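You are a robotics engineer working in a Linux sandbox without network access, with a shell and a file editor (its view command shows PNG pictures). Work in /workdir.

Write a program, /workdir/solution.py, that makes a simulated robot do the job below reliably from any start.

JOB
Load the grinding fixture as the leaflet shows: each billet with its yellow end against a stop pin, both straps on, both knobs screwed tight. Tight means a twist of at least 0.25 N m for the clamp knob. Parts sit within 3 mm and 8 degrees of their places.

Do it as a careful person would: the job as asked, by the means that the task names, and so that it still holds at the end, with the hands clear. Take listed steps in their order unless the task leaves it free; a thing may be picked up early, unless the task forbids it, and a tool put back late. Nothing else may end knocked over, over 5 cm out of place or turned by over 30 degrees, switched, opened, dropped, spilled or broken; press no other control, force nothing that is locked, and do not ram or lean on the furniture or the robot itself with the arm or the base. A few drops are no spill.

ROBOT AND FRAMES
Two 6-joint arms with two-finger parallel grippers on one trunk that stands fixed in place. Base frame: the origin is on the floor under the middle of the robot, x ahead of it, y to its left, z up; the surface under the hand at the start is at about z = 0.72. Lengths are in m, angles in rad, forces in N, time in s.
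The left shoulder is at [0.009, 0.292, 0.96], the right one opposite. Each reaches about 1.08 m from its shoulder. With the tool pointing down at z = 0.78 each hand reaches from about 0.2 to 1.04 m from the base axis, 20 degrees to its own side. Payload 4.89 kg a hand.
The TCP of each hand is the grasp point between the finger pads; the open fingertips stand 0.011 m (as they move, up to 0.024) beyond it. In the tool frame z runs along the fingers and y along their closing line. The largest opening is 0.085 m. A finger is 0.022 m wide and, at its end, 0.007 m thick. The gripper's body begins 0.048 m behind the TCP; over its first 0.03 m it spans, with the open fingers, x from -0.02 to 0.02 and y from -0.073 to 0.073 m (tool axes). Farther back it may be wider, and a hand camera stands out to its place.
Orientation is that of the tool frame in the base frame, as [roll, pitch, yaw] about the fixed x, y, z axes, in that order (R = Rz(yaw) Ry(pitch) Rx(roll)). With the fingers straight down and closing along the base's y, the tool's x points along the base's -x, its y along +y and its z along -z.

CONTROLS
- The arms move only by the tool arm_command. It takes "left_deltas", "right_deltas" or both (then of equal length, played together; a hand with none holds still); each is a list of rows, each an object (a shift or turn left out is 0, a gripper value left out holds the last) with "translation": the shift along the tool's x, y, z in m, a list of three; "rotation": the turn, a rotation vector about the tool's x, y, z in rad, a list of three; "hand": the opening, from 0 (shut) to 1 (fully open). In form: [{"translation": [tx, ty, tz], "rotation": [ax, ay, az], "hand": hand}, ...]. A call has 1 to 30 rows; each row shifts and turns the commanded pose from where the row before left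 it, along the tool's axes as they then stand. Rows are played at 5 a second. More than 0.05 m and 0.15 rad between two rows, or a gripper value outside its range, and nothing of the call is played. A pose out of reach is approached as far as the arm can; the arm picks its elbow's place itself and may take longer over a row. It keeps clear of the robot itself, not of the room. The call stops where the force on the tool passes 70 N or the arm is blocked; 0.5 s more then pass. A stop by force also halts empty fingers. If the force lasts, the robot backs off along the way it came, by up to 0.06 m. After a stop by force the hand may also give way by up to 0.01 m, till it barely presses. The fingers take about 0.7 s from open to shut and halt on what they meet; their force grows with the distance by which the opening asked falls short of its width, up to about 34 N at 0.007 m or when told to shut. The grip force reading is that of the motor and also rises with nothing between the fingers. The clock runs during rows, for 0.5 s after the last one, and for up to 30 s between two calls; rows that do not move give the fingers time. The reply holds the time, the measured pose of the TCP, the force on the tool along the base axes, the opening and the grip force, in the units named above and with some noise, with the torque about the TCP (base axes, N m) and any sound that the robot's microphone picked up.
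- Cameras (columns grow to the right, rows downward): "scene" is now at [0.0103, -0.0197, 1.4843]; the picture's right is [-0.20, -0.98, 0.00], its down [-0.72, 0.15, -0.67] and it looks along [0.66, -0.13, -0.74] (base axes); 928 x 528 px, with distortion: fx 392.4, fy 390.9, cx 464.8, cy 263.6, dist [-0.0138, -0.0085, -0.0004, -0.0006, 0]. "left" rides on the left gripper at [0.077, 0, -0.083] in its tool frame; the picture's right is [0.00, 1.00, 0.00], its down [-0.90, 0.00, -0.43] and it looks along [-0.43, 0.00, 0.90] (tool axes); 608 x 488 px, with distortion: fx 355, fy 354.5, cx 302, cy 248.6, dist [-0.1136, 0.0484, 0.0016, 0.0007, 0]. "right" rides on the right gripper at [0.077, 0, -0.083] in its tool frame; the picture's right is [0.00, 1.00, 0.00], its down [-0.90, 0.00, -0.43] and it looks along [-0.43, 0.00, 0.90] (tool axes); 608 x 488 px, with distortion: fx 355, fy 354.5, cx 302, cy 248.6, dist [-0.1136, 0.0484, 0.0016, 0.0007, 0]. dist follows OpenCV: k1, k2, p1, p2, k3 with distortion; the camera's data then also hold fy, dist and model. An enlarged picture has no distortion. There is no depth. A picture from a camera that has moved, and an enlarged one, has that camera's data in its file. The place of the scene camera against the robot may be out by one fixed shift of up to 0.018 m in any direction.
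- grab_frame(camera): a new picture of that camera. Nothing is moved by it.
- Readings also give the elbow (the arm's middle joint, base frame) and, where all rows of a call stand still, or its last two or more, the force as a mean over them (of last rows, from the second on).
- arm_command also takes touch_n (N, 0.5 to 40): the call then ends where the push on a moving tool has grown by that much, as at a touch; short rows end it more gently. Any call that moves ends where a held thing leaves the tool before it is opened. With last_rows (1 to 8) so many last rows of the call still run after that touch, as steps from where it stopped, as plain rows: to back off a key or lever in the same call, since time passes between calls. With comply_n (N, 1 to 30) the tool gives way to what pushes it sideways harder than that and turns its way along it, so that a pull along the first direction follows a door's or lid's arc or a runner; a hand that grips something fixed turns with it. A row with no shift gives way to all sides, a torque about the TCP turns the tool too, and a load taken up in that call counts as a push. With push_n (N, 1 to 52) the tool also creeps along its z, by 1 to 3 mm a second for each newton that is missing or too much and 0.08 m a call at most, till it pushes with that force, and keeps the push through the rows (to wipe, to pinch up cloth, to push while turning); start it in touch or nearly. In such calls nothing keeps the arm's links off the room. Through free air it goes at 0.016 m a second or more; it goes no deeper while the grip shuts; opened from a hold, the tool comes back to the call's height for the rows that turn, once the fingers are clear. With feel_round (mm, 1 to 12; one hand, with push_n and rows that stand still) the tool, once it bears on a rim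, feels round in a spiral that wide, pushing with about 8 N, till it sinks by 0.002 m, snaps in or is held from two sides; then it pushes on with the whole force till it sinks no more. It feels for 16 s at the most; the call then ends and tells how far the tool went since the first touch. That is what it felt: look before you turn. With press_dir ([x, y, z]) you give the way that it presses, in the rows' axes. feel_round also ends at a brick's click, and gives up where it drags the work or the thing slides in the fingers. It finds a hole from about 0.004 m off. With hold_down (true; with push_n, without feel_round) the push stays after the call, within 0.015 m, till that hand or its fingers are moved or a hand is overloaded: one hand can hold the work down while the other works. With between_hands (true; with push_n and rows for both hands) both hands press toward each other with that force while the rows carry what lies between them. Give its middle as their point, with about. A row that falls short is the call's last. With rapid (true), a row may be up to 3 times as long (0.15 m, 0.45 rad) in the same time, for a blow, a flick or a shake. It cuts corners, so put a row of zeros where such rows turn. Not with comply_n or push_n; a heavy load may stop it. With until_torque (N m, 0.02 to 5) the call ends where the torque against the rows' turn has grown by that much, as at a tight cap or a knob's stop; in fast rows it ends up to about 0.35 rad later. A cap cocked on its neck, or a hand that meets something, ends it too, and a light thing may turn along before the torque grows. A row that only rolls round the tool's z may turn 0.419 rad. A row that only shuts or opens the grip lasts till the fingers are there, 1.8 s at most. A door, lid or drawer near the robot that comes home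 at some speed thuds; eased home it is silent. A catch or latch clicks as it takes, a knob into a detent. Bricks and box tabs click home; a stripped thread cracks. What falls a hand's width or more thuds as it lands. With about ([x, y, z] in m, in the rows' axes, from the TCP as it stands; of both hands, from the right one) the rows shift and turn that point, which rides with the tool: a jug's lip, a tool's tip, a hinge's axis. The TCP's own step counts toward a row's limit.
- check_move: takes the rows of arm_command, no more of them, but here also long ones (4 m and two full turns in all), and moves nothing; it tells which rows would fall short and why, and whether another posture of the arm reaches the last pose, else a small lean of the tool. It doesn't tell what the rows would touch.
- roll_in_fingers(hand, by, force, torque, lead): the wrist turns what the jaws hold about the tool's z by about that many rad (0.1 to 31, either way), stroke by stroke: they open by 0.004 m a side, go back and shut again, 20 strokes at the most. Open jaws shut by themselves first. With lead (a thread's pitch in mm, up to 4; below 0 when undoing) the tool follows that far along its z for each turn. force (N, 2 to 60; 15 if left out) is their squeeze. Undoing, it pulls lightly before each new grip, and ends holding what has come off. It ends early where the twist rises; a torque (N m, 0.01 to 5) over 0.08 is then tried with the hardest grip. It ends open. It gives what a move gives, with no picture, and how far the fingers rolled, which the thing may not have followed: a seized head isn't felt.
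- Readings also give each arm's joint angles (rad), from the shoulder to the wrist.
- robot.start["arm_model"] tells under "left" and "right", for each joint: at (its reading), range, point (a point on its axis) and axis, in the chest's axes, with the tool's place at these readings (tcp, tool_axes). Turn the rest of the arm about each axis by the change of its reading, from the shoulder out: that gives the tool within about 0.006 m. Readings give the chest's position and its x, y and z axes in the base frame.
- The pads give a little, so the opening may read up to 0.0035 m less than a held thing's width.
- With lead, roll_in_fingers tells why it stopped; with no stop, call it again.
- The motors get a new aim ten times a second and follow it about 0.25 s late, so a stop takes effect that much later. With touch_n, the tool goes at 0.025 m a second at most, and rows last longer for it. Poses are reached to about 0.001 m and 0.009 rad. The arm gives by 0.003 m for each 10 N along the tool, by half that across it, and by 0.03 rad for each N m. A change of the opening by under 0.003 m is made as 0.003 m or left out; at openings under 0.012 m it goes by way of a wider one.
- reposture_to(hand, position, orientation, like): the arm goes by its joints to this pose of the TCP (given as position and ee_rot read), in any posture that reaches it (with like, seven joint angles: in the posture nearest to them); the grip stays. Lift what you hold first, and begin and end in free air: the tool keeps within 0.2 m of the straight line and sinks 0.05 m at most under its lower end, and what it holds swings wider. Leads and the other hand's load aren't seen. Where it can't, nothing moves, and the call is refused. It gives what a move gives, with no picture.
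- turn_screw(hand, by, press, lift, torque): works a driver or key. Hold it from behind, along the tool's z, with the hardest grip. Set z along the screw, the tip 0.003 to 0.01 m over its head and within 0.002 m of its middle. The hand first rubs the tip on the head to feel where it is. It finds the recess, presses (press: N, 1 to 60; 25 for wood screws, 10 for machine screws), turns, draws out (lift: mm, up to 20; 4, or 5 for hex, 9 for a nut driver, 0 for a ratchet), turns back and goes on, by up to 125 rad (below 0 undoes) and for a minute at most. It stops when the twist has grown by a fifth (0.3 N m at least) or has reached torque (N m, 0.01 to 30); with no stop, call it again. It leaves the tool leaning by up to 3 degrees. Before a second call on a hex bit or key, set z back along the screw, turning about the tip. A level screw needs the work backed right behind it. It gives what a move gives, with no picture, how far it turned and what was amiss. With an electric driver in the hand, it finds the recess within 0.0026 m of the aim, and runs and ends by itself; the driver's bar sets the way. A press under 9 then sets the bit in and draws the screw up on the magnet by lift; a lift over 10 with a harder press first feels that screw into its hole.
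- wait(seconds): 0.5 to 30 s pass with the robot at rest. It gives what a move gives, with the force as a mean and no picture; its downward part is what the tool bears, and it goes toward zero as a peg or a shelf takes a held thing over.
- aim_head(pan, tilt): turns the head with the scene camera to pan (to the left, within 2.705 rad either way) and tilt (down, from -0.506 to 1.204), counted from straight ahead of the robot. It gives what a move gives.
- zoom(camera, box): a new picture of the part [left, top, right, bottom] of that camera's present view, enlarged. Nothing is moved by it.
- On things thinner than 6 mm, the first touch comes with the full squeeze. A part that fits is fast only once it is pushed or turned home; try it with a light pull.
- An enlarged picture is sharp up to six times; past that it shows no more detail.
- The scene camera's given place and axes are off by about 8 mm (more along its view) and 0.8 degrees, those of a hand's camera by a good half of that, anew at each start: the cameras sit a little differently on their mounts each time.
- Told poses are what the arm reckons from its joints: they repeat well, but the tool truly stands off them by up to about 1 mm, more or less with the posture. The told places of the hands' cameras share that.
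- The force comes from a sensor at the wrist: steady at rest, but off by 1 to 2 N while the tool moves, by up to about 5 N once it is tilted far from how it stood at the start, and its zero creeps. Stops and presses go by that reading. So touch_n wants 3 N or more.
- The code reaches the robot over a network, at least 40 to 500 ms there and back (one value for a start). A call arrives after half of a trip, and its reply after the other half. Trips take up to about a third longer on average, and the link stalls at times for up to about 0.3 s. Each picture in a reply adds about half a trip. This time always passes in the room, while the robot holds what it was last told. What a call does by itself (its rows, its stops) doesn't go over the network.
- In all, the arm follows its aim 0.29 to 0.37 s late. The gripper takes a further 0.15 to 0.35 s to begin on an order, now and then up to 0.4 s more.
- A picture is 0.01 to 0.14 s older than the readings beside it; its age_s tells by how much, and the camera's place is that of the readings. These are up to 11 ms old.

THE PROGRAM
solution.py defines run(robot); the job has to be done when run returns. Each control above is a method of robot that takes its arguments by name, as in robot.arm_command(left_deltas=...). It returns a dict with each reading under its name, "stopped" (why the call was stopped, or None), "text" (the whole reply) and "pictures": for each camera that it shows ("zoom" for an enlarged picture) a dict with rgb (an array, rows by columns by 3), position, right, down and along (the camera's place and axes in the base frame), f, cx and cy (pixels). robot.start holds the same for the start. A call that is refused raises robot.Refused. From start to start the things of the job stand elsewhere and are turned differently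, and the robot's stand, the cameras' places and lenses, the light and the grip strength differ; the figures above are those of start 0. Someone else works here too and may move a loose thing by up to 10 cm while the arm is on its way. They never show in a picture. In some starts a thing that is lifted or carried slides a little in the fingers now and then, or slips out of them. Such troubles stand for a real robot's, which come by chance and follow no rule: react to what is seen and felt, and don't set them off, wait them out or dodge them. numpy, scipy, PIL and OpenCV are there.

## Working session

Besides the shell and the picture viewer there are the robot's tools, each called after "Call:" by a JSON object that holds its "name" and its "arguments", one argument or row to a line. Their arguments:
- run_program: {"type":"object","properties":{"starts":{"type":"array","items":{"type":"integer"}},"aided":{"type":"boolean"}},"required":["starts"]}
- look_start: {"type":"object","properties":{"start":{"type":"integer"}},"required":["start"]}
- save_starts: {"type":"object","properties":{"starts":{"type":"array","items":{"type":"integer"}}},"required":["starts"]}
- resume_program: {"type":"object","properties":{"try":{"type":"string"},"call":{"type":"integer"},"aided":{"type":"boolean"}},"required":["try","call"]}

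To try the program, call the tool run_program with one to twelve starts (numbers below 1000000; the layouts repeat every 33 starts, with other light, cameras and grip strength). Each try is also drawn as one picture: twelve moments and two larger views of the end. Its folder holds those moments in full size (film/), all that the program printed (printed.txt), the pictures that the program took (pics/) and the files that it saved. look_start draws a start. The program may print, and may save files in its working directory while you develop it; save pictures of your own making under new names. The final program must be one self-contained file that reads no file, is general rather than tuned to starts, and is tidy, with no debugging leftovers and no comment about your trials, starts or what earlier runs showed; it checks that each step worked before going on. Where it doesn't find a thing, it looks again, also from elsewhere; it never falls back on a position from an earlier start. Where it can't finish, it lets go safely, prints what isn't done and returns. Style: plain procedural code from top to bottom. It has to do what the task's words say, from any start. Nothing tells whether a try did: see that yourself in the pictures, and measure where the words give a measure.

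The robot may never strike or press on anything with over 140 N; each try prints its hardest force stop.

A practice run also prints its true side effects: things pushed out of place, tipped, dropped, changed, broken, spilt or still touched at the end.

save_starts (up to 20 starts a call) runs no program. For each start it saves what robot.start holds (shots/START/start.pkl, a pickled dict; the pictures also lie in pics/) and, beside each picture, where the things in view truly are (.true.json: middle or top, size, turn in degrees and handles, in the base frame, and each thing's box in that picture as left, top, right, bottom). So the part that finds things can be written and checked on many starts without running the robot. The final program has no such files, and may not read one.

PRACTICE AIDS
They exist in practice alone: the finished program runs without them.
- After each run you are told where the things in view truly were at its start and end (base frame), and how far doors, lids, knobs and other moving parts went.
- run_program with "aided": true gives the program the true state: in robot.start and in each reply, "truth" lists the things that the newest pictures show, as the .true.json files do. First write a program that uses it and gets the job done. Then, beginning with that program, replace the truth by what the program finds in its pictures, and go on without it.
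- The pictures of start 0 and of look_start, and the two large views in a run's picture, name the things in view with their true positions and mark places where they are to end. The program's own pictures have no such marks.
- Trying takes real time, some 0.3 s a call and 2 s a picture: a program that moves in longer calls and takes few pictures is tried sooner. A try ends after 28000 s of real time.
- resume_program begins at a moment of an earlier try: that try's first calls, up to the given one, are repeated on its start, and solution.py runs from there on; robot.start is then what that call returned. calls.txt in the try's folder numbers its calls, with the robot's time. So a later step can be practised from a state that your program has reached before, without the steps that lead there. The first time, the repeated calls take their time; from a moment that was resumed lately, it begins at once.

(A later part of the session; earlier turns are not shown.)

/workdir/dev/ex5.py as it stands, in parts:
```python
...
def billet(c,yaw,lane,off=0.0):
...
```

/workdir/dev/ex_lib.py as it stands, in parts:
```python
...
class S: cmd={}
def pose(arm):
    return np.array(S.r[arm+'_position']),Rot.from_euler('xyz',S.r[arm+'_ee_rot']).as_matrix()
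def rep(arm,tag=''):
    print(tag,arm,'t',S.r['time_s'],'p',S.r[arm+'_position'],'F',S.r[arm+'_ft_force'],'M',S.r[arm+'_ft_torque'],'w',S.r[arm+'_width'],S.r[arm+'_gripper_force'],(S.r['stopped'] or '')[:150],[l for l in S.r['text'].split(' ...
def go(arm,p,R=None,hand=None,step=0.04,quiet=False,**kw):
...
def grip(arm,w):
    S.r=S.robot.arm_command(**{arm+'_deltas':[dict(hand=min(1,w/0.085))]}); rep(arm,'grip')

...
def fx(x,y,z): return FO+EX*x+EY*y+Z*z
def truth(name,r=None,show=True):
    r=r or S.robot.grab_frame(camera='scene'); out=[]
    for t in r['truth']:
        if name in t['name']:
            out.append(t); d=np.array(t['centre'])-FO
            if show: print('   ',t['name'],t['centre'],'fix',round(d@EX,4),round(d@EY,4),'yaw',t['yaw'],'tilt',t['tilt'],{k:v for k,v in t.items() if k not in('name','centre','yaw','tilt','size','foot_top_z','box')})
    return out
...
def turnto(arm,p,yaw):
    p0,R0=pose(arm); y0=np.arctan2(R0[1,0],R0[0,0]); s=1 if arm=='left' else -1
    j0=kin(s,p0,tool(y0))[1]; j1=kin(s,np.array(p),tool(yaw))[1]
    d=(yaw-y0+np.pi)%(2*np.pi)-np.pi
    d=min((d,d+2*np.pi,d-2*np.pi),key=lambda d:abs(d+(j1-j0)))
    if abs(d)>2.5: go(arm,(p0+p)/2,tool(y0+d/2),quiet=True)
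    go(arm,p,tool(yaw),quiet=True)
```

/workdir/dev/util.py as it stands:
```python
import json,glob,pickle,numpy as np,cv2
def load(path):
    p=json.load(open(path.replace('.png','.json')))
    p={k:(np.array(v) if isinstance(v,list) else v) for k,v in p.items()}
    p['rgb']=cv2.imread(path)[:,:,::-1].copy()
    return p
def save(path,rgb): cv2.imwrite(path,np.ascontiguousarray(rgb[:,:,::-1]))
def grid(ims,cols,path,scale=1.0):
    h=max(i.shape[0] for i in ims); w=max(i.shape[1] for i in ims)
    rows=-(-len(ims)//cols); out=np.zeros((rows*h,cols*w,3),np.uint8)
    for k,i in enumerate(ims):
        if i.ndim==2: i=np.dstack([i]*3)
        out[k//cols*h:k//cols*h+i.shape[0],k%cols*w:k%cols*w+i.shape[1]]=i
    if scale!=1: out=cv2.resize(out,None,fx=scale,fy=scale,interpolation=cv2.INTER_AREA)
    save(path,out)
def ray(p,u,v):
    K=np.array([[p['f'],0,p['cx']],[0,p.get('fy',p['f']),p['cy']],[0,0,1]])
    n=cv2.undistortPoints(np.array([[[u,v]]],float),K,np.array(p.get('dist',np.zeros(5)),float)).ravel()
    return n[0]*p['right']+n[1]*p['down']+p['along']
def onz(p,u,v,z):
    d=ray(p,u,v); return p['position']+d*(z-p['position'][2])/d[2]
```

```bash
cd /workdir; d=$(ls -d runs/* | tail -1); echo $d; sed 's/the force on the tool changed.*/TOUCH/' $d/printed.txt | cut -c1-200; ls $d/pics/*.png | xargs -n1 basename | tr '\n' ' '
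```

```text
runs/007_start0
kin (np.float64(0.7743167461668219), np.float64(0.33300744075224065))
grip left t 116.2 p [0.887, 0.1082, 0.8556] F [0.0, 0.7, 0.0] M [-0.11, 0.02, 0.0] w 0.0551 0.0  []
err [-0.1  0.1  0.5] [-1. -2.  0.] left t 120.3 p [0.8868, 0.1086, 0.7562] F [0.4, -0.2, 0.1] M [0.03, 0.06, 0.01] w 0.0551 0.1  []
grip left t 121.8 p [0.8868, 0.1087, 0.7562] F [0.8, 0.5, 0.1] M [-0.03, -0.15, 0.07] w 0.0333 33.7  []
err [-0.8  0.5 -0.5] [ 2.  1. -1.] left t 124.0 p [0.8861, 0.109, 0.8752] F [0.1, -0.2, -6.3] M [0.08, 0.1, -0.03] w 0.0333 33.3  []
    short billet [0.885, 0.214, 0.736] fix -0.3164 -0.1578 yaw -30.0 tilt 0 {}
    short billet [0.9, 0.1, 0.856] fix -0.2462 -0.0667 yaw -121.0 tilt 0 {}
    short billet [1.06, 0.082, 0.736] fix -0.3463 0.0594 yaw 26.0 tilt 0 {}
    short billet [0.986, 0.047, 0.736] fix -0.2693 0.0316 yaw -164.0 tilt 0 {}
err [-0.8 -0.1 -0.1] [ 0. -0. -1.] left t 128.2 p [0.6854, -0.1729, 0.7956] F [0.9, -0.1, -5.6] M [0.1, 0.19, 0.01] w 0.0333 34.0  []
    short billet [0.885, 0.214, 0.736] fix -0.3164 -0.1578 yaw -30.0 tilt 0 {}
    short billet [0.697, -0.185, 0.776] fix 0.099 -0.0096 yaw -135.0 tilt 0 {}
    short billet [1.06, 0.082, 0.736] fix -0.3463 0.0594 yaw 26.0 tilt 0 {}
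    short billet [0.986, 0.047, 0.736] fix -0.2693 0.0316 yaw -164.0 tilt 0 {}
err [-0.2  0.1  5.6] [ 0. -0. -1.] left t 131.2 p [0.686, -0.1727, 0.7763] F [0.3, -0.6, -4.4] M [0.13, 0.1, 0.0] w 0.0333 33.8 stopped in row 9 (left hand): TOUCH
err [-0.2  0.1  0. ] [0. 0. 0.] left t 132.2 p [0.6858, -0.1726, 0.7773] F [0.5, -0.5, -5.9] M [0.14, 0.14, -0.01] w 0.0333 33.7  []
err [-4.6  4.4 -0.2] [ 1.  1. -0.] left t 134.4 p [0.6883, -0.1753, 0.7771] F [-0.6, 1.2, -6.3] M [0.11, 0.13, 0.02] w 0.0333 33.3 stopped in row 8 (left hand): TOUCH
grip left t 135.7 p [0.6884, -0.1753, 0.7775] F [0.5, 0.3, -0.2] M [-0.04, 0.07, 0.0] w 0.0437 0.1  []
    short billet [0.885, 0.214, 0.736] fix -0.3164 -0.1578 yaw -30.0 tilt 0 {}
    short billet [0.7, -0.187, 0.756] fix 0.0983 -0.0061 yaw -135.0 tilt 0 {}
    short billet [1.06, 0.082, 0.736] fix -0.3463 0.0594 yaw 26.0 tilt 0 {}
    short billet [0.986, 0.047, 0.736] fix -0.2693 0.0316 yaw -164.0 tilt 0 {}
kin (np.float64(0.7362548145252157), np.float64(-1.1515689535976303))
grip left t 142.6 p [0.8765, 0.2, 0.8544] F [0.3, -0.5, -0.1] M [0.08, 0.04, -0.01] w 0.0556 0.0  []
err [0.  0.1 0.1] [0. 0. 0.] left t 146.6 p [0.8768, 0.1998, 0.7558] F [0.6, 0.1, 0.0] M [-0.02, 0.09, 0.0] w 0.0556 0.0  []
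grip left t 149.0 p [0.8768, 0.1997, 0.7558] F [0.3, -0.7, 0.3] M [0.09, 0.07, -0.01] w 0.0333 33.0  []
err [-0.7  0.1 -0.8] [-2.  1. -0.] left t 151.2 p [0.8761, 0.1998, 0.8749] F [0.2, -0.5, -6.7] M [-0.01, 0.09, -0.01] w 0.0333 33.5  []
    short billet [0.885, 0.214, 0.856] fix -0.3164 -0.1578 yaw -30.0 tilt 0 {}
    short billet [0.7, -0.187, 0.756] fix 0.0983 -0.0061 yaw -135.0 tilt 0 {}
    short billet [1.06, 0.082, 0.736] fix -0.3463 0.0594 yaw 26.0 tilt 0 {}
    short billet [0.986, 0.047, 0.736] fix -0.2693 0.0316 yaw -164.0 tilt 0 {}
err [-1.   0.8 -1.1] [-3. -0. -1.] left t 156.8 p [0.7289, -0.128, 0.7946] F [0.3, -0.2, -5.5] M [0.11, 0.12, 0.02] w 0.0333 33.2  []
    short billet [0.741, -0.141, 0.776] fix 0.0368 -0.0094 yaw -135.0 tilt 0 {}
    short billet [0.7, -0.187, 0.756] fix 0.0983 -0.0061 yaw -135.0 tilt 0 {}
    short billet [1.06, 0.082, 0.736] fix -0.3463 0.0594 yaw 26.0 tilt 0 {}
    short billet [0.986, 0.047, 0.736] fix -0.2693 0.0316 yaw -164.0 tilt 0 {}
err [0.  1.5 8.4] [ 1. -1. -1.] left t 159.4 p [0.7299, -0.1273, 0.7791] F [1.9, 2.1, -7.3] M [0.13, 0.06, -0.02] w 0.0328 33.5 stopped in row 9 (left hand): TOUCH
err [-1.1 -0.6  0.5] [-3.  0. -0.] left t 160.5 p [0.7288, -0.1279, 0.7806] F [1.2, 0.2, -5.4] M [0.14, 0.08, 0.0] w 0.0328 33.3  []
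err [-4.2  3.6  0.5] [-2.  2.  0.] left t 162.8 p [0.7317, -0.1314, 0.7811] F [-0.2, 1.5, -5.9] M [0.06, 0.1, 0.0] w 0.0328 33.8 stopped in row 8 (left hand): TOUCH
grip left t 164.2 p [0.7318, -0.1317, 0.7811] F [0.5, -0.6, -0.2] M [0.09, 0.07, -0.02] w 0.0437 0.0  []
    short billet [0.745, -0.142, 0.756] fix 0.0347 -0.0059 yaw -136.0 tilt 0 {}
    short billet [0.7, -0.187, 0.756] fix 0.0983 -0.0061 yaw -135.0 tilt 0 {}
    short billet [1.06, 0.082, 0.736] fix -0.3463 0.0594 yaw 26.0 tilt 0 {}
    short billet [0.986, 0.047, 0.736] fix -0.2693 0.0316 yaw -164.0 tilt 0 {}
kin (np.float64(0.76247593709605), np.float64(-2.4424180864293494)) (np.float64(0.7177681498975547), np.float64(-2.3953171520640817))
err [ 0.6  1.  -0.2] [ 7. -5.  3.] left t 174.2 p [0.9439, 0.1155, 0.8179] F [1.1, -0.7, 1.3] M [0.1, 0.2, -0.04] w 0.0437 0.0  []
grip left t 175.7 p [0.9439, 0.1156, 0.8177] F [1.6, -0.6, 1.4] M [0.1, 0.26, -0.08] w 0.0655 0.0  []
err [-0.3 -0.8  0.6] [0. 0. 0.] left t 177.2 p [0.9619, 0.0877, 0.7804] F [2.1, -0.5, 1.4] M [0.1, 0.32, -0.11] w 0.0655 0.0  []
err [-0.4 -0.5  0.7] [0. 0. 0.] left t 179.7 p [0.9769, 0.0672, 0.7499] F [2.2, 0.0, 1.3] M [0.06, 0.32, -0.15] w 0.0655 0.0  []
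[0.112, 1.312, 0.0, 0.74, 2.571, 1.082, 2.445]
grip left t 182.1 p [0.9769, 0.0671, 0.7506] F [1.0, 0.6, 3.9] M [0.21, 0.43, -0.11] w 0.0328 33.6  []
err [ 0.  -0.7 -0.5] [ 2.  3. -2.] left t 184.4 p [0.966, 0.0826, 0.8017] F [1.8, -1.0, -6.0] M [0.16, 0.28, -0.07] w 0.0328 33.9  []
    short billet [0.745, -0.142, 0.756] fix 0.0347 -0.0059 yaw -136.0 tilt 0 {}
    short billet [0.7, -0.187, 0.756] fix 0.0983 -0.0061 yaw -135.0 tilt 0 {}
    short billet [1.06, 0.082, 0.736] fix -0.3463 0.0594 yaw 26.0 tilt 0 {}
    short billet [0.98, 0.062, 0.788] fix -0.2757 0.0168 yaw -144.0 tilt 0 {}
err [ 0.5 -0.6 -0.2] [ 1.  2. -2.] left t 186.7 p [0.8005, 0.1994, 0.799] F [1.6, -0.4, -4.8] M [0.19, 0.32, -0.09] w 0.0328 33.0  []
err [ 0.1 -0.2  6.3] [-1.  1. -2.] left t 189.8 p [0.8001, 0.1998, 0.7505] F [1.6, -0.2, -1.9] M [0.07, 0.28, -0.11] w 0.0328 33.6 stopped in row 2 (left hand): TOUCH
grip left t 191.5 p [0.8, 0.1997, 0.7505] F [1.7, -0.6, 1.3] M [0.12, 0.28, -0.07] w 0.0655 0.0  []
err [-0.1 -0.6 -0.3] [-1. -2.  1.] left t 193.0 p [0.7621, 0.2511, 0.8268] F [1.9, -1.2, 0.2] M [0.11, 0.22, -0.07] w 0.0655 0.2  []
err [-0.1 -0.4 -0.1] [-1. -2. -1.] left t 194.8 p [0.762, 0.2507, 0.8267] F [-0.3, -0.1, -0.5] M [0.03, -0.04, 0.0] w 0.0655 0.1  []
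    short billet [0.745, -0.142, 0.756] fix 0.0347 -0.0059 yaw -136.0 tilt 0 {}
    short billet [0.7, -0.187, 0.756] fix 0.0983 -0.0061 yaw -135.0 tilt 0 {}
    short billet [1.06, 0.082, 0.736] fix -0.3463 0.0594 yaw 26.0 tilt 0 {}
    short billet [0.814, 0.179, 0.736] fix -0.2415 -0.1834 yaw -144.0 tilt 0 {}
kin (np.float64(0.8001743175572014), np.float64(-2.6815476100269926)) (np.float64(0.7429896257829429), np.float64(-2.6477452453953423))
err [ 0.3 -0.2  0.3] [ 7. -1.  6.] left t 198.9 p [0.9985, 0.1416, 0.8124] F [2.2, -0.5, 0.9] M [0.05, 0.31, -0.08] w 0.0655 0.1  []
grip left t 200.0 p [0.9986, 0.1418, 0.8124] F [1.9, -0.7, 1.1] M [0.11, 0.3, -0.05] w 0.0655 0.1  []
err [0.3 0.1 0.1] [ 5. -5.  6.] left t 201.7 p [1.0256, 0.1192, 0.7769] F [2.8, -0.7, 1.7] M [0.15, 0.41, -0.11] w 0.0655 0.0  []
err [ 0.3 -0.3  0.1] [ 4. -4.  4.] left t 204.2 p [1.0472, 0.1006, 0.7486] F [1.5, -1.1, 1.7] M [0.18, 0.32, 0.01] w 0.0655 0.0  []
[0.089, 1.504, 0.0, 0.412, 2.606, 1.162, 2.684]
grip left t 207.5 p [1.0472, 0.1009, 0.7482] F [1.4, -0.5, 1.5] M [0.13, 0.36, -0.07] w 0.0328 34.3  []
err [0.6 0.2 0.3] [3. 2. 1.] left t 209.8 p [1.0313, 0.1148, 0.8] F [2.1, -0.9, -5.0] M [0.2, 0.4, -0.06] w 0.0328 33.7  []
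    short billet [0.745, -0.142, 0.756] fix 0.0347 -0.0059 yaw -136.0 tilt 0 {}
    short billet [0.7, -0.187, 0.756] fix 0.0983 -0.0061 yaw -135.0 tilt 0 {}
    short billet [1.05, 0.098, 0.788] fix -0.3506 0.041 yaw 50.0 tilt 0 {}
    short billet [0.814, 0.179, 0.736] fix -0.2415 -0.1834 yaw -144.0 tilt 0 {}
err [ 0.2 -0.2  0.2] [2. 0. 1.] left t 212.1 p [0.8502, 0.0798, 0.7987] F [2.6, -0.3, -4.9] M [0.15, 0.48, -0.13] w 0.0328 34.3  []
err [ 0.6 -0.1  4.5] [-1. -1.  1.] left t 215.3 p [0.8506, 0.0799, 0.748] F [1.8, -0.9, -1.9] M [0.18, 0.37, -0.02] w 0.0328 34.4 stopped in row 2 (left hand): TOUCH
grip left t 217.9 p [0.8506, 0.0799, 0.7472] F [2.1, -1.0, 1.7] M [0.17, 0.36, -0.05] w 0.0655 0.1  []
err [-0.4 -0.3  0.6] [-0. -0.  1.] left t 219.5 p [0.796, 0.1251, 0.8185] F [2.0, -1.4, 0.8] M [0.17, 0.28, -0.01] w 0.0655 0.0  []
err [-0.6 -0.4  0.5] [-0.  0. -2.] left t 221.6 p [0.7954, 0.1247, 0.819] F [0.0, -0.7, -0.6] M [0.11, 0.02, -0.02] w 0.0655 0.0  []
    short billet [0.745, -0.142, 0.756] fix 0.0347 -0.0059 yaw -136.0 tilt 0 {}
    short billet [0.7, -0.187, 0.756] fix 0.0983 -0.0061 yaw -135.0 tilt 0 {}
    short billet [0.87, 0.063, 0.736] fix -0.1988 -0.0619 yaw 50.0 tilt 0 {}
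    short billet [0.814, 0.179, 0.736] fix -0.2415 -0.1834 yaw -144.0 tilt 0 {}
078_scene.png 082_zoom.png 088_left.png 091_left.png 098_left.png 102_zoom.png 108_left.png 111_left.png 119_left.png 125_left.png 129_zoom.png 131_left.png 138_left.png 143_left.png 148_zoom.png 150_left.png 157_left.png 
```

```bash
cd /workdir/dev; tail -2 ../runs/007_start0/calls.txt; sed -n '1,/^def fetch/p' ex5.py | sed '$d' | sed 's/truth(.billet.,S.robot.grab_frame(camera=A))/pass/' > ex6.py; cat >> ex6.py <<'E'
def strap(c,yaw,sx,off):
    A='right'; p=np.array(c); p[2]=0.74-0.011+0.0243
    turnto(A,p+Z*0.09,yaw); grip(A,0.042)
    S.robot.zoom(camera=A,box=[152,128,452,368])
    go(A,p+Z*0.03,quiet=True); go(A,p,touch_n=6,quiet=True); grip(A,0)
    go(A,p+Z*0.09,step=0.02)
    q=fx(sx+off,0,0.8015+0.02+0.0133)
    turnto(A,q+Z*0.02,FY-np.pi); go(A,q+Z*0.005)
    truth('strap',S.robot.zoom(camera=A,box=[152,230,452,470]))
    go(A,q-Z*0.045,touch_n=4,step=0.004)
    S.r=S.robot.arm_command(right_deltas=[{}]*3,push_n=10,feel_round=4); S.cmd['right']=None; rep('right','feel')
    grip(A,0.04)
    go(A,pose(A)[0]+Z*0.08,quiet=True)
    truth('strap',S.robot.grab_frame(camera=A))
def run(robot):
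    S.robot=robot; S.r=robot.start
    billet([0.87,0.063,0.736],np.radians(50),-0.034)
    billet([0.814,0.179,0.736],np.radians(-144),-0.098)
    turnto('left',[0.4,0.5,1.05],np.pi)
    grip('right',0.05)
    strap([0.561,-0.247,0],np.radians(-124+0),-0.066,0)
    strap([0.579,-0.313,0],np.radians(-129+0),0.066,0.002)
    turnto('right',[0.35,-0.45,1.05],np.pi)
    truth('',robot.zoom(camera='scene',box=[395,195,515,285]))
    robot.zoom(camera='scene',box=[415,265,465,305])
E
sed -i 's/turnto(A,q+Z\*0.02,FY-np.pi);/turnto(A,q+Z*0.02,FY);/' ex6.py
cat ex_lib.py ex6.py > ../solution.py
```

```text
126 221.6 s arm_command
127 221.8 s grab_frame
```

Call:
{"name": "resume_program", "arguments": {
  "try": "007_start0",
  "call": 127,
  "aided": true
}}

```text
start 0: the program ran to its end; ended at 363 s after 64 calls; force stops 0; side effects: none; picture: runs/008_start0/film.png
truly, at the start (base frame, m): stop pin middle [0.699, -0.323, 0.745], turned -135.0 degrees; short billet middle [0.885, 0.214, 0.736], turned -30.0 degrees; stop pin middle [0.668, -0.354, 0.745], turned -135.0 degrees; short billet middle [0.901, 0.1, 0.736], turned -121.0 degrees; stop pin middle [0.637, -0.385, 0.745], turned -135.0 degrees; short billet middle [1.06, 0.082, 0.736], turned 26.0 degrees; stop pin middle [0.573, -0.428, 0.741], turned -132.0 degrees; short billet middle [0.986, 0.047, 0.736], turned -164.0 degrees; clamp strap middle [0.561, -0.247, 0.73], turned -124.0 degrees; clamp strap middle [0.579, -0.313, 0.73], turned -129.0 degrees; clamp knob middle [0.631, -0.079, 0.733], turned -87.0 degrees; clamp knob middle [0.517, -0.192, 0.733], turned 156.0 degrees
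truly, at the end (base frame, m): short billet middle [0.745, -0.142, 0.756], turned -136.0 degrees; short billet middle [0.7, -0.187, 0.756], turned -135.0 degrees; short billet middle [0.793, -0.094, 0.756], turned -134.0 degrees; short billet middle [0.838, -0.049, 0.756], turned -135.0 degrees; clamp strap middle [0.817, -0.075, 0.777], turned -133.0 degrees; clamp strap middle [0.596, -0.252, 0.73], turned -134.0 degrees; clamp knob middle [0.631, -0.079, 0.733], turned -87.0 degrees; clamp knob middle [0.517, -0.192, 0.733], turned 156.0 degrees
749, 0.8001] F [-0.3, 0.5, -0.1] M [-0.05, -0.06, 0.03] w 0.0395 0.1  []
    clamp strap [0.817, -0.075, 0.777] fix -0.0636 -0.0021 yaw -133.0 tilt 0 {}
    clamp strap [0.579, -0.313, 0.73] fix 0.273 -0.0029 yaw -129.0 tilt 0 {}
grip right t 324.6 p [0.5799, -0.3138, 0.844] F [-0.4, 0.9, -0.2] M [-0.13, -0.06, 0.03] w 0.0429 0.0  []
grip right t 329.9 p [0.5788, -0.3132, 0.7536] F [0.0, 0.4, 0.6] M [-0.06, -0.01, 0.01] w 0.0 24.7  []
err [-0.1 -0.3 -0.4] [0. 0. 0.] right t 331.7 p [0.5789, -0.3133, 0.8429] F [-0.4, 0.0, 0.2] M [-0.02, -0.05, 0.01] w 0.0 24.2  []
err [ 0.3 -0.   0.4] [0. 0. 0.] right t 335.1 p [0.726, -0.1698, 0.8402] F [-0.5, 0.5, 0.0] M [-0.08, -0.06, 0.03] w 0.0 24.3  []
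    clamp strap [0.817, -0.075, 0.777] fix -0.0636 -0.0021 yaw -133.0 tilt 0 {}
    clamp strap [0.596, -0.252, 0.73] fix 0.2178 -0.0339 yaw -134.0 tilt 0 {}
err [ 0.  -0.  35.8] [0. 0. 0.] right t 337.3 p [0.7257, -0.1698, 0.8256] F [-0.1, 0.1, 1.8] M [-0.01, -0.01, 0.01] w 0.0 24.6 stopped in row 7 (right hand): the force on the tool changed by as much as was asked; the commanded pose now lies on the row's line, as far along as t []
feel right t 354.8 p [0.7295, -0.172, 0.8254] F [-0.9, 4.0, 7.8] M [-0.03, 0.0, 0.01] w 0.0 24.9  ['the right tool went since the first touch: [0.0038, -0.002, 0.0]']
grip right t 356.9 p [0.7295, -0.172, 0.8254] F [-0.4, 0.2, 0.1] M [-0.02, -0.04, 0.02] w 0.04 0.1  []
    clamp strap [0.817, -0.075, 0.777] fix -0.0636 -0.0021 yaw -133.0 tilt 0 {}
    clamp strap [0.596, -0.252, 0.73] fix 0.2178 -0.0339 yaw -134.0 tilt 0 {}
    stop pin [0.867, -0.078, 0.747] fix -0.0967 0.0354 yaw -135.0 tilt 0 {}
    short billet [0.745, -0.142, 0.756] fix 0.0347 -0.0059 yaw -136.0 tilt 0 {}
    stop pin [0.822, -0.123, 0.747] fix -0.0331 0.0353 yaw -134.0 tilt 0 {}
    short billet [0.7, -0.187, 0.756] fix 0.0983 -0.0061 yaw -135.0 tilt 0 {}
    stop pin [0.773, -0.171, 0.747] fix 0.0355 0.0344 yaw -136.0 tilt 0 {}
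    short billet [0.793, -0.094, 0.756] fix -0.0332 -0.0057 yaw -134.0 tilt 0 {}
    stop pin [0.728, -0.216, 0.747] fix 0.0991 0.0342 yaw -135.0 tilt 0 {}
    short billet [0.838, -0.049, 0.756] fix -0.0968 -0.0056 yaw -135.0 tilt 0 {}
    clamp strap [0.817, -0.075, 0.777] fix -0.0636 -0.0021 yaw -133.0 tilt 0 {}
    clamp strap [0.596, -0.252, 0.73] fix 0.2178 -0.0339 yaw -134.0 tilt 0 {}
    clamp knob [0.631, -0.079, 0.733] fix 0.0704 -0.1311 yaw -87.0 tilt 0 {}
    clamp knob [0.517, -0.192, 0.733] fix 0.231 -0.1322 yaw 156.0 tilt 0 {}
```

```bash
cd /workdir; d=$(ls -d runs/* | tail -1); echo $d; sed 's/the force on the tool changed.*/TOUCH/' $d/printed.txt | grep -v "left t" | cut -c1-300 | head -28; ls $d/pics/*.png | xargs -n1 basename | tr '\n' ' '; tail -1 $d/calls.txt
```

```text
runs/008_start0
kin (np.float64(0.7919475055804264), np.float64(-2.7144307922299578))
kin (np.float64(0.6678180124391211), np.float64(0.8186783589418986))
grip right t 280.5 p [0.35, -0.4495, 1.043] F [0.1, 0.4, 0.0] M [-0.06, 0.02, 0.01] w 0.0504 0.0  []
grip right t 284.7 p [0.5602, -0.2468, 0.8429] F [-0.2, -0.3, 0.6] M [0.02, -0.04, 0.0] w 0.0424 0.1  []
grip right t 289.9 p [0.5604, -0.2466, 0.7531] F [0.6, 0.3, 1.2] M [-0.04, -0.02, 0.02] w 0.026 33.7  []
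err [-1.   0.1 -0.3] [-2.  3. -1.] right t 291.8 p [0.56, -0.2469, 0.843] F [0.0, 0.2, -2.7] M [-0.02, -0.01, 0.0] w 0.026 34.2  []
err [-0.4 -0.1 -0.3] [3. 3. 3.] right t 295.3 p [0.8198, -0.0749, 0.8395] F [-0.9, -0.3, -2.1] M [0.05, -0.11, 0.0] w 0.026 34.1  []
    clamp strap [0.82, -0.075, 0.816] fix -0.0657 -0.0 yaw -135.0 tilt 0 {}
    clamp strap [0.579, -0.313, 0.73] fix 0.273 -0.0029 yaw -129.0 tilt 0 {}
err [-0.2 -0.3 10.9] [1. 1. 3.] right t 298.9 p [0.82, -0.0751, 0.8007] F [-0.8, 0.2, -0.6] M [-0.02, -0.09, 0.02] w 0.026 34.0 stopped in row 13 (right hand): TOUCH
feel right t 316.4 p [0.8176, -0.0749, 0.8001] F [0.4, -7.9, 7.6] M [-0.06, -0.12, 0.02] w 0.026 33.9  ['the right tool went since the first touch: [-0.0023, 0.0001, -0.0004]']
grip right t 318.7 p [0.8176, -0.0749, 0.8001] F [-0.3, 0.5, -0.1] M [-0.05, -0.06, 0.03] w 0.0395 0.1  []
    clamp strap [0.817, -0.075, 0.777] fix -0.0636 -0.0021 yaw -133.0 tilt 0 {}
    clamp strap [0.579, -0.313, 0.73] fix 0.273 -0.0029 yaw -129.0 tilt 0 {}
grip right t 324.6 p [0.5799, -0.3138, 0.844] F [-0.4, 0.9, -0.2] M [-0.13, -0.06, 0.03] w 0.0429 0.0  []
grip right t 329.9 p [0.5788, -0.3132, 0.7536] F [0.0, 0.4, 0.6] M [-0.06, -0.01, 0.01] w 0.0 24.7  []
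err [-0.1 -0.3 -0.4] [0. 0. 0.] right t 331.7 p [0.5789, -0.3133, 0.8429] F [-0.4, 0.0, 0.2] M [-0.02, -0.05, 0.01] w 0.0 24.2  []
err [ 0.3 -0.   0.4] [0. 0. 0.] right t 335.1 p [0.726, -0.1698, 0.8402] F [-0.5, 0.5, 0.0] M [-0.08, -0.06, 0.03] w 0.0 24.3  []
    clamp strap [0.817, -0.075, 0.777] fix -0.0636 -0.0021 yaw -133.0 tilt 0 {}
    clamp strap [0.596, -0.252, 0.73] fix 0.2178 -0.0339 yaw -134.0 tilt 0 {}
err [ 0.  -0.  35.8] [0. 0. 0.] right t 337.3 p [0.7257, -0.1698, 0.8256] F [-0.1, 0.1, 1.8] M [-0.01, -0.01, 0.01] w 0.0 24.6 stopped in row 7 (right hand): TOUCH
feel right t 354.8 p [0.7295, -0.172, 0.8254] F [-0.9, 4.0, 7.8] M [-0.03, 0.0, 0.01] w 0.0 24.9  ['the right tool went since the first touch: [0.0038, -0.002, 0.0]']
grip right t 356.9 p [0.7295, -0.172, 0.8254] F [-0.4, 0.2, 0.1] M [-0.02, -0.04, 0.02] w 0.04 0.1  []
    clamp strap [0.817, -0.075, 0.777] fix -0.0636 -0.0021 yaw -133.0 tilt 0 {}
    clamp strap [0.596, -0.252, 0.73] fix 0.2178 -0.0339 yaw -134.0 tilt 0 {}
    stop pin [0.867, -0.078, 0.747] fix -0.0967 0.0354 yaw -135.0 tilt 0 {}
    short billet [0.745, -0.142, 0.756] fix 0.0347 -0.0059 yaw -136.0 tilt 0 {}
    stop pin [0.822, -0.123, 0.747] fix -0.0331 0.0353 yaw -134.0 tilt 0 {}
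159_left.png 162_zoom.png 179_zoom.png 197_zoom.png 205_zoom.png 211_right.png 214_zoom.png 222_zoom.png 228_right.png 230_zoom.png 231_zoom.png 191 362.4 s zoom
```

```bash
cd /workdir; python3 -c "
import sys; sys.path.insert(0,'dev')
from util import *
d='runs/008_start0/pics/'
grid([load(d+f+'.png')['rgb'] for f in ('197_zoom','205_zoom','214_zoom','159_left','162_zoom','211_right')]+[load('runs/007_start0/pics/'+f+'.png')['rgb'] for f in ('088_left','091_left','125_left')],3,'/tmp/a.png',0.7)
"
```

```text
(no output)
```

View /tmp/a.png

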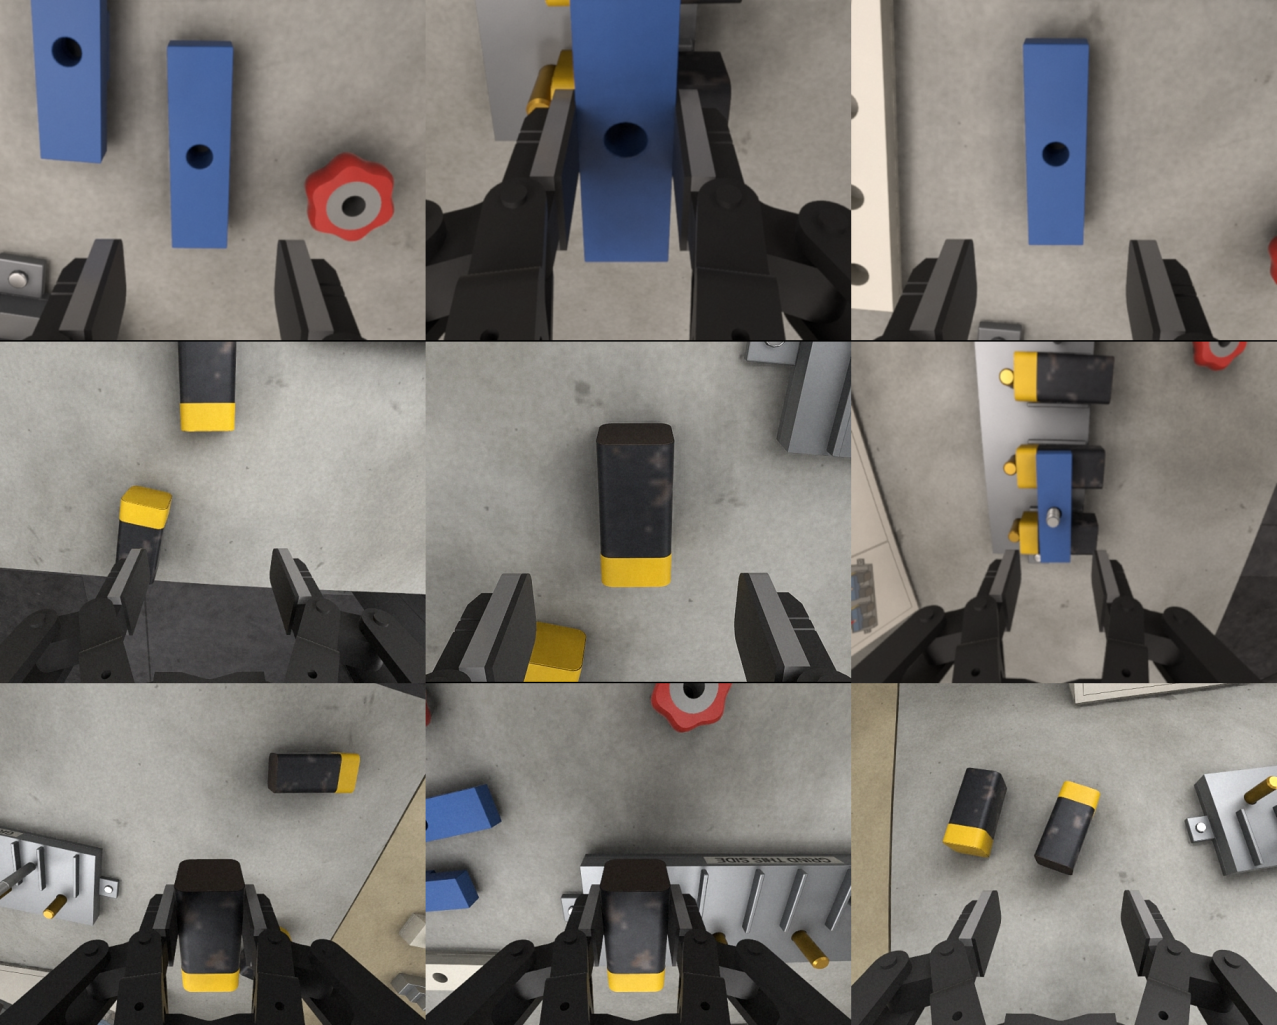

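```bash
cd /workdir/dev; cat > ex7.py <<'E'
def strap(c,yaw,sx,off):
    A='right'; p=np.array(c); p[2]=0.74-0.011+0.0243
    turnto(A,p+Z*0.09,yaw); grip(A,0.042)
    go(A,p+Z*0.03,quiet=True); go(A,p,touch_n=6,quiet=True); grip(A,0)
    go(A,p+Z*0.09,step=0.02,quiet=True)
    q=fx(sx+off,0,0.8015+0.02+0.0133)
    turnto(A,q+Z*0.02,FY); go(A,q+Z*0.005,quiet=True)
    go(A,q-Z*0.045,touch_n=4,step=0.004)
    if pose(A)[0][2]>0.81:
        S.r=S.robot.arm_command(right_deltas=[{}]*3,push_n=8,feel_round=4); S.cmd['right']=None; rep('right','feel')
    grip(A,0.04)
    go(A,pose(A)[0]+Z*0.08,quiet=True)
    truth('strap',S.robot.grab_frame(camera=A))
def knob(c,yaw,sx,off):
    A='right'; p=np.array(c); p[2]=0.746-0.013+0.0237
    turnto(A,p+Z*0.09,yaw); grip(A,0.056)
    S.robot.zoom(camera=A,box=[202,168,402,328])
    go(A,p+Z*0.03,quiet=True); go(A,p,touch_n=6,quiet=True); grip(A,0)
    go(A,p+Z*0.09,step=0.02)
    q=fx(sx+off,0,0.8015+p[2]-0.72)
    turnto(A,q+Z*0.02,FY-np.pi/2); go(A,q+Z*0.005)
    truth('knob',S.robot.zoom(camera=A,box=[182,230,422,422]))
    go(A,q-Z*0.02,touch_n=4,step=0.003)
    if off:
        S.r=S.robot.arm_command(right_deltas=[{}]*3,push_n=8,feel_round=4); S.cmd['right']=None; rep('right','feel')
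    else:
        S.r=S.robot.arm_command(right_deltas=[{}]*8,push_n=6); S.cmd['right']=None; rep('right','push')
    truth('knob',S.robot.grab_frame(camera=A))
    for k in range(4):
        S.r=S.robot.roll_in_fingers(hand=A,by=6.3 if k==0 else 31,torque=0.45,lead=1.5); S.cmd[A]=None; rep(A,'roll'); print(S.r['stopped'],S.r['right_joint angles'],{k:v for k,v in S.r.items() if not k.startswith(('left','right','chest','head','text','truth','pict'))})
        truth('knob',S.robot.grab_frame(camera=A))
        if S.r['stopped']: break
    grip(A,0.06)
    go(A,pose(A)[0]+Z*0.08,quiet=True)
def run(robot):
    S.robot=robot; S.r=robot.start
    strap([0.596,-0.252,0],np.radians(-134),0.066,0.0025)
    knob([0.631,-0.079,0],np.radians(-87+30-120),-0.066,0)
    knob([0.517,-0.192,0],np.radians(156+30),0.066,0.0025)
    turnto('right',[0.35,-0.45,1.05],np.pi)
    truth('clamp',robot.zoom(camera='scene',box=[395,195,515,285]))
E
cat ex_lib.py ex7.py > ../solution.py
```

```text
(no output)
```

Call:
{"name": "resume_program", "arguments": {
  "try": "008_start0",
  "call": 191,
  "aided": true
}}

```text
start 0: the program ran to its end; ended at 803 s after 57 calls; force stops 0; side effects: none; picture: runs/009_start0/film.png
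truly, at the start (base frame, m): stop pin middle [0.699, -0.323, 0.745], turned -135.0 degrees; short billet middle [0.885, 0.214, 0.736], turned -30.0 degrees; stop pin middle [0.668, -0.354, 0.745], turned -135.0 degrees; short billet middle [0.901, 0.1, 0.736], turned -121.0 degrees; stop pin middle [0.637, -0.385, 0.745], turned -135.0 degrees; short billet middle [1.06, 0.082, 0.736], turned 26.0 degrees; stop pin middle [0.573, -0.428, 0.741], turned -132.0 degrees; short billet middle [0.986, 0.047, 0.736], turned -164.0 degrees; clamp strap middle [0.561, -0.247, 0.73], turned -124.0 degrees; clamp strap middle [0.579, -0.313, 0.73], turned -129.0 degrees; clamp knob middle [0.631, -0.079, 0.733], turned -87.0 degrees; clamp knob middle [0.517, -0.192, 0.733], turned 156.0 degrees
truly, at the end (base frame, m): short billet middle [0.745, -0.142, 0.756], turned -136.0 degrees; stop pin middle [0.822, -0.123, 0.747], turned -134.0 degrees; short billet middle [0.699, -0.187, 0.756], turned -135.0 degrees; short billet middle [0.793, -0.094, 0.756], turned -134.0 degrees; stop pin middle [0.728, -0.216, 0.747], turned -135.0 degrees; short billet middle [0.838, -0.049, 0.756], turned -135.0 degrees; clamp strap middle [0.817, -0.075, 0.777], turned -133.0 degrees; clamp strap middle [0.725, -0.167, 0.777], turned -135.0 degrees; clamp knob middle [0.819, -0.075, 0.8], turned -175.0 degrees; clamp knob middle [0.725, -0.168, 0.8], turned 68.0 degrees
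.8383] F [-0.3, -0.1, 1.4] M [0.03, -0.05, 0.02] w 0.0408 33.4 stopped in row 4 (right hand): the force on the tool changed by as much as was asked; the commanded pose now lies on the row's line, as far along as t []
feel right t 615.3 p [0.7255, -0.1678, 0.8333] F [-0.3, -0.1, 0.7] M [0.07, -0.1, 0.02] w 0.0408 33.5 stopped in row 3 (right hand): it sank and bears again, or is held from two sides; the commanded pose is now the measured one ['the right tool went since the first touch: [0.0003, 0.0022, -0.0051]']
    clamp knob [0.819, -0.075, 0.8] fix -0.065 -0.0007 yaw -175.0 tilt 0 {}
    clamp knob [0.725, -0.168, 0.809] fix 0.0672 -0.0017 yaw 105.0 tilt 0 {}
roll right t 647.8 p [0.7258, -0.1684, 0.8318] F [-0.2, -0.6, -0.2] M [0.08, -0.01, 0.0] w 0.0608 0.0  ['fingers rolled: 6.301', 'strokes: 4']
None [0.168, 0.686, 0.0, 1.468, 2.162, 1.557, 0.969] {'stopped': None, 'time_s': 647.8, 'fingers rolled': 6.301, 'strokes': 4}
    clamp knob [0.819, -0.075, 0.8] fix -0.065 -0.0007 yaw -175.0 tilt 0 {}
    clamp knob [0.725, -0.168, 0.807] fix 0.0672 -0.0017 yaw 104.0 tilt 0 {}
roll right t 719.3 p [0.7257, -0.1682, 0.8285] F [-0.4, 0.1, 0.4] M [-0.02, -0.06, 0.0] w 0.0608 0.0  ['fingers rolled: 17.453', 'strokes: 7']
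None [0.169, 0.689, 0.0, 1.473, 2.175, 1.562, 2.709] {'stopped': None, 'time_s': 719.3, 'fingers rolled': 17.453, 'strokes': 7}
    clamp knob [0.819, -0.075, 0.8] fix -0.065 -0.0007 yaw -175.0 tilt 0 {}
    clamp knob [0.725, -0.168, 0.803] fix 0.0672 -0.0017 yaw -177.0 tilt 0 {}
roll right t 796.4 p [0.7261, -0.1682, 0.8253] F [-0.1, 0.0, 0.0] M [-0.01, -0.01, 0.0] w 0.0608 0.1 the twist at the wrist rose to the torque asked for ['fingers rolled: 14.242', 'strokes: 7']
the twist at the wrist rose to the torque asked for [0.171, 0.696, 0.0, 1.468, 2.171, 1.567, 0.812] {'stopped': 'the twist at the wrist rose to the torque asked for', 'time_s': 796.4, 'fingers rolled': 14.242, 'strokes': 7}
    clamp knob [0.819, -0.075, 0.8] fix -0.065 -0.0007 yaw -175.0 tilt 0 {}
    clamp knob [0.725, -0.168, 0.8] fix 0.0672 -0.0017 yaw 68.0 tilt 0 {}
grip right t 797.7 p [0.7261, -0.1682, 0.8253] F [0.0, -0.1, 0.3] M [0.03, 0.01, 0.01] w 0.0608 0.0  []
    clamp strap [0.817, -0.075, 0.777] fix -0.0636 -0.0021 yaw -133.0 tilt 0 {}
    clamp strap [0.725, -0.167, 0.777] fix 0.0665 -0.0024 yaw -135.0 tilt 0 {}
    clamp knob [0.819, -0.075, 0.8] fix -0.065 -0.0007 yaw -175.0 tilt 0 {}
    clamp knob [0.725, -0.168, 0.8] fix 0.0672 -0.0017 yaw 68.0 tilt 0 {}
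```

```bash
cd /workdir; d=$(ls -d runs/* | tail -1); echo $d; sed 's/the force on the tool changed.*/TOUCH/' $d/printed.txt | grep -v "left t" | cut -c1-400 | head -32; ls $d/pics/*.png | xargs -n1 basename | tr '\n' ' '; tail -1 $d/calls.txt
```

```text
runs/009_start0
grip right t 367.2 p [0.5966, -0.2522, 0.8438] F [-1.1, 0.3, 0.2] M [-0.05, -0.15, 0.02] w 0.0429 0.0  []
grip right t 372.2 p [0.5974, -0.2521, 0.754] F [-0.7, 0.0, 0.7] M [0.01, -0.09, 0.02] w 0.026 33.9  []
err [ 0.2  0.7 43.9] [ 1. -6.  5.] right t 378.3 p [0.7255, -0.1694, 0.8337] F [1.6, 2.5, -3.6] M [0.13, -0.13, 0.0] w 0.026 33.7 stopped in row 4 (right hand): TOUCH
feel right t 389.6 p [0.7263, -0.1662, 0.8011] F [0.5, -1.8, -1.1] M [0.08, -0.05, 0.02] w 0.026 33.9 stopped in row 3 (right hand): it sank and bears again, or is held from two sides; the commanded pose is now the measured one ['the right tool went since the first touch: [0.0005, 0.0029, -0.0031]']
grip right t 391.1 p [0.7263, -0.1663, 0.8011] F [-0.9, -1.0, 0.2] M [0.14, -0.12, 0.02] w 0.0395 0.0  []
    clamp strap [0.817, -0.075, 0.777] fix -0.0636 -0.0021 yaw -133.0 tilt 0 {}
    clamp strap [0.725, -0.167, 0.777] fix 0.0665 -0.0024 yaw -135.0 tilt 0 {}
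grip right t 396.2 p [0.6309, -0.0788, 0.8465] F [-0.4, 0.1, 0.4] M [0.0, -0.06, 0.0] w 0.0556 0.2  []
grip right t 402.0 p [0.6308, -0.0785, 0.7567] F [-0.5, 0.4, 0.7] M [-0.05, -0.06, 0.01] w 0.0408 33.7  []
err [-0.4  0.3  0. ] [-0. -2.  2.] right t 403.9 p [0.6306, -0.0787, 0.8467] F [-0.7, -0.4, -0.7] M [0.05, -0.1, -0.03] w 0.0408 33.4  []
err [-0.1 -0.1  0.3] [ 0. -0.  4.] right t 407.0 p [0.8201, -0.0749, 0.8435] F [-0.8, 0.5, -0.2] M [-0.07, -0.1, 0.04] w 0.0408 33.9  []
    clamp knob [0.82, -0.075, 0.82] fix -0.0657 -0.0 yaw -135.0 tilt 0 {}
    clamp knob [0.517, -0.192, 0.733] fix 0.231 -0.1322 yaw 156.0 tilt 0 {}
err [-0.6  0.1 18.3] [2. 1. 4.] right t 408.9 p [0.8196, -0.0747, 0.8365] F [-1.8, 1.0, -0.3] M [-0.09, -0.05, 0.01] w 0.0408 34.0 stopped in row 5 (right hand): TOUCH
push right t 411.4 p [0.819, -0.0746, 0.8329] F [-4.9, 0.0, 6.1] M [-0.04, 0.18, 0.02] w 0.0408 33.9  []
    clamp knob [0.819, -0.075, 0.809] fix -0.065 -0.0007 yaw -135.0 tilt 0 {}
    clamp knob [0.517, -0.192, 0.733] fix 0.231 -0.1322 yaw 156.0 tilt 0 {}
roll right t 443.6 p [0.8194, -0.0749, 0.8313] F [0.2, -0.1, -0.4] M [0.01, 0.04, 0.0] w 0.0608 0.1  ['fingers rolled: 6.301', 'strokes: 4']
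None [0.267, 0.972, 0.0, 0.927, 1.904, 1.578, 1.058] {'stopped': None, 'time_s': 443.6, 'fingers rolled': 6.301, 'strokes': 4}
    clamp knob [0.819, -0.075, 0.807] fix -0.065 -0.0007 yaw -136.0 tilt 0 {}
    clamp knob [0.517, -0.192, 0.733] fix 0.231 -0.1322 yaw 156.0 tilt 0 {}
roll right t 514.6 p [0.8192, -0.0751, 0.8273] F [-0.2, 0.2, 0.7] M [-0.03, -0.03, 0.02] w 0.0608 0.2  ['fingers rolled: 17.279', 'strokes: 7']
None [0.265, 0.977, 0.0, 0.927, 1.904, 1.573, 2.618] {'stopped': None, 'time_s': 514.6, 'fingers rolled': 17.279, 'strokes': 7}
    clamp knob [0.819, -0.075, 0.803] fix -0.065 -0.0007 yaw -45.0 tilt 0 {}
    clamp knob [0.517, -0.192, 0.733] fix 0.231 -0.1322 yaw 156.0 tilt 0 {}
roll right t 591.3 p [0.8193, -0.075, 0.8232] F [-1.2, -0.1, 0.1] M [0.01, -0.17, 0.01] w 0.0611 0.0 the twist at the wrist rose to the torque asked for ['fingers rolled: 14.678', 'strokes: 7']
the twist at the wrist rose to the torque asked for [0.269, 0.983, 0.0, 0.93, 1.915, 1.583, 0.941] {'stopped': 'the twist at the wrist rose to the torque asked for', 'time_s': 591.3, 'fingers rolled': 14.678, 'strokes': 7}
    clamp knob [0.819, -0.075, 0.8] fix -0.065 -0.0007 yaw -175.0 tilt 0 {}
    clamp knob [0.517, -0.192, 0.733] fix 0.231 -0.1322 yaw 156.0 tilt 0 {}
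grip right t 592.7 p [0.8193, -0.075, 0.8232] F [-1.2, -0.1, -0.4] M [0.0, -0.18, 0.01] w 0.0611 0.1  []
grip right t 597.9 p [0.5163, -0.1915, 0.8465] F [-0.1, 0.1, 0.3] M [0.01, -0.01, 0.01] w 0.0559 0.0  []
grip right t 603.7 p [0.5168, -0.1912, 0.7569] F [-0.7, -0.5, 0.8] M [0.11, -0.08, 0.02] w 0.0408 34.2  []
233_zoom.png 247_right.png 251_zoom.png 258_zoom.png 261_right.png 264_right.png 267_right.png 270_right.png 275_zoom.png 282_zoom.png 285_right.png 288_right.png 291_right.png 294_right.png 298_zoom.png 248 802.6 s zoom
```

```bash
cd /workdir; python3 -c "
import sys; sys.path.insert(0,'dev')
from util import *
d='runs/009_start0/pics/'
grid([load(d+f+'.png')['rgb'] for f in ('251_zoom','258_zoom','294_right')]+[load(d+'298_zoom.png')['rgb'][:488,160:768],load('runs/008_start0/pics/231_zoom.png')['rgb'][:488,160:768],load('runs/002_start0/pics/004_zoom.png')['rgb'][:488,160:768]],3,'/tmp/a.png',0.8)
"
```

```text
(no output)
```

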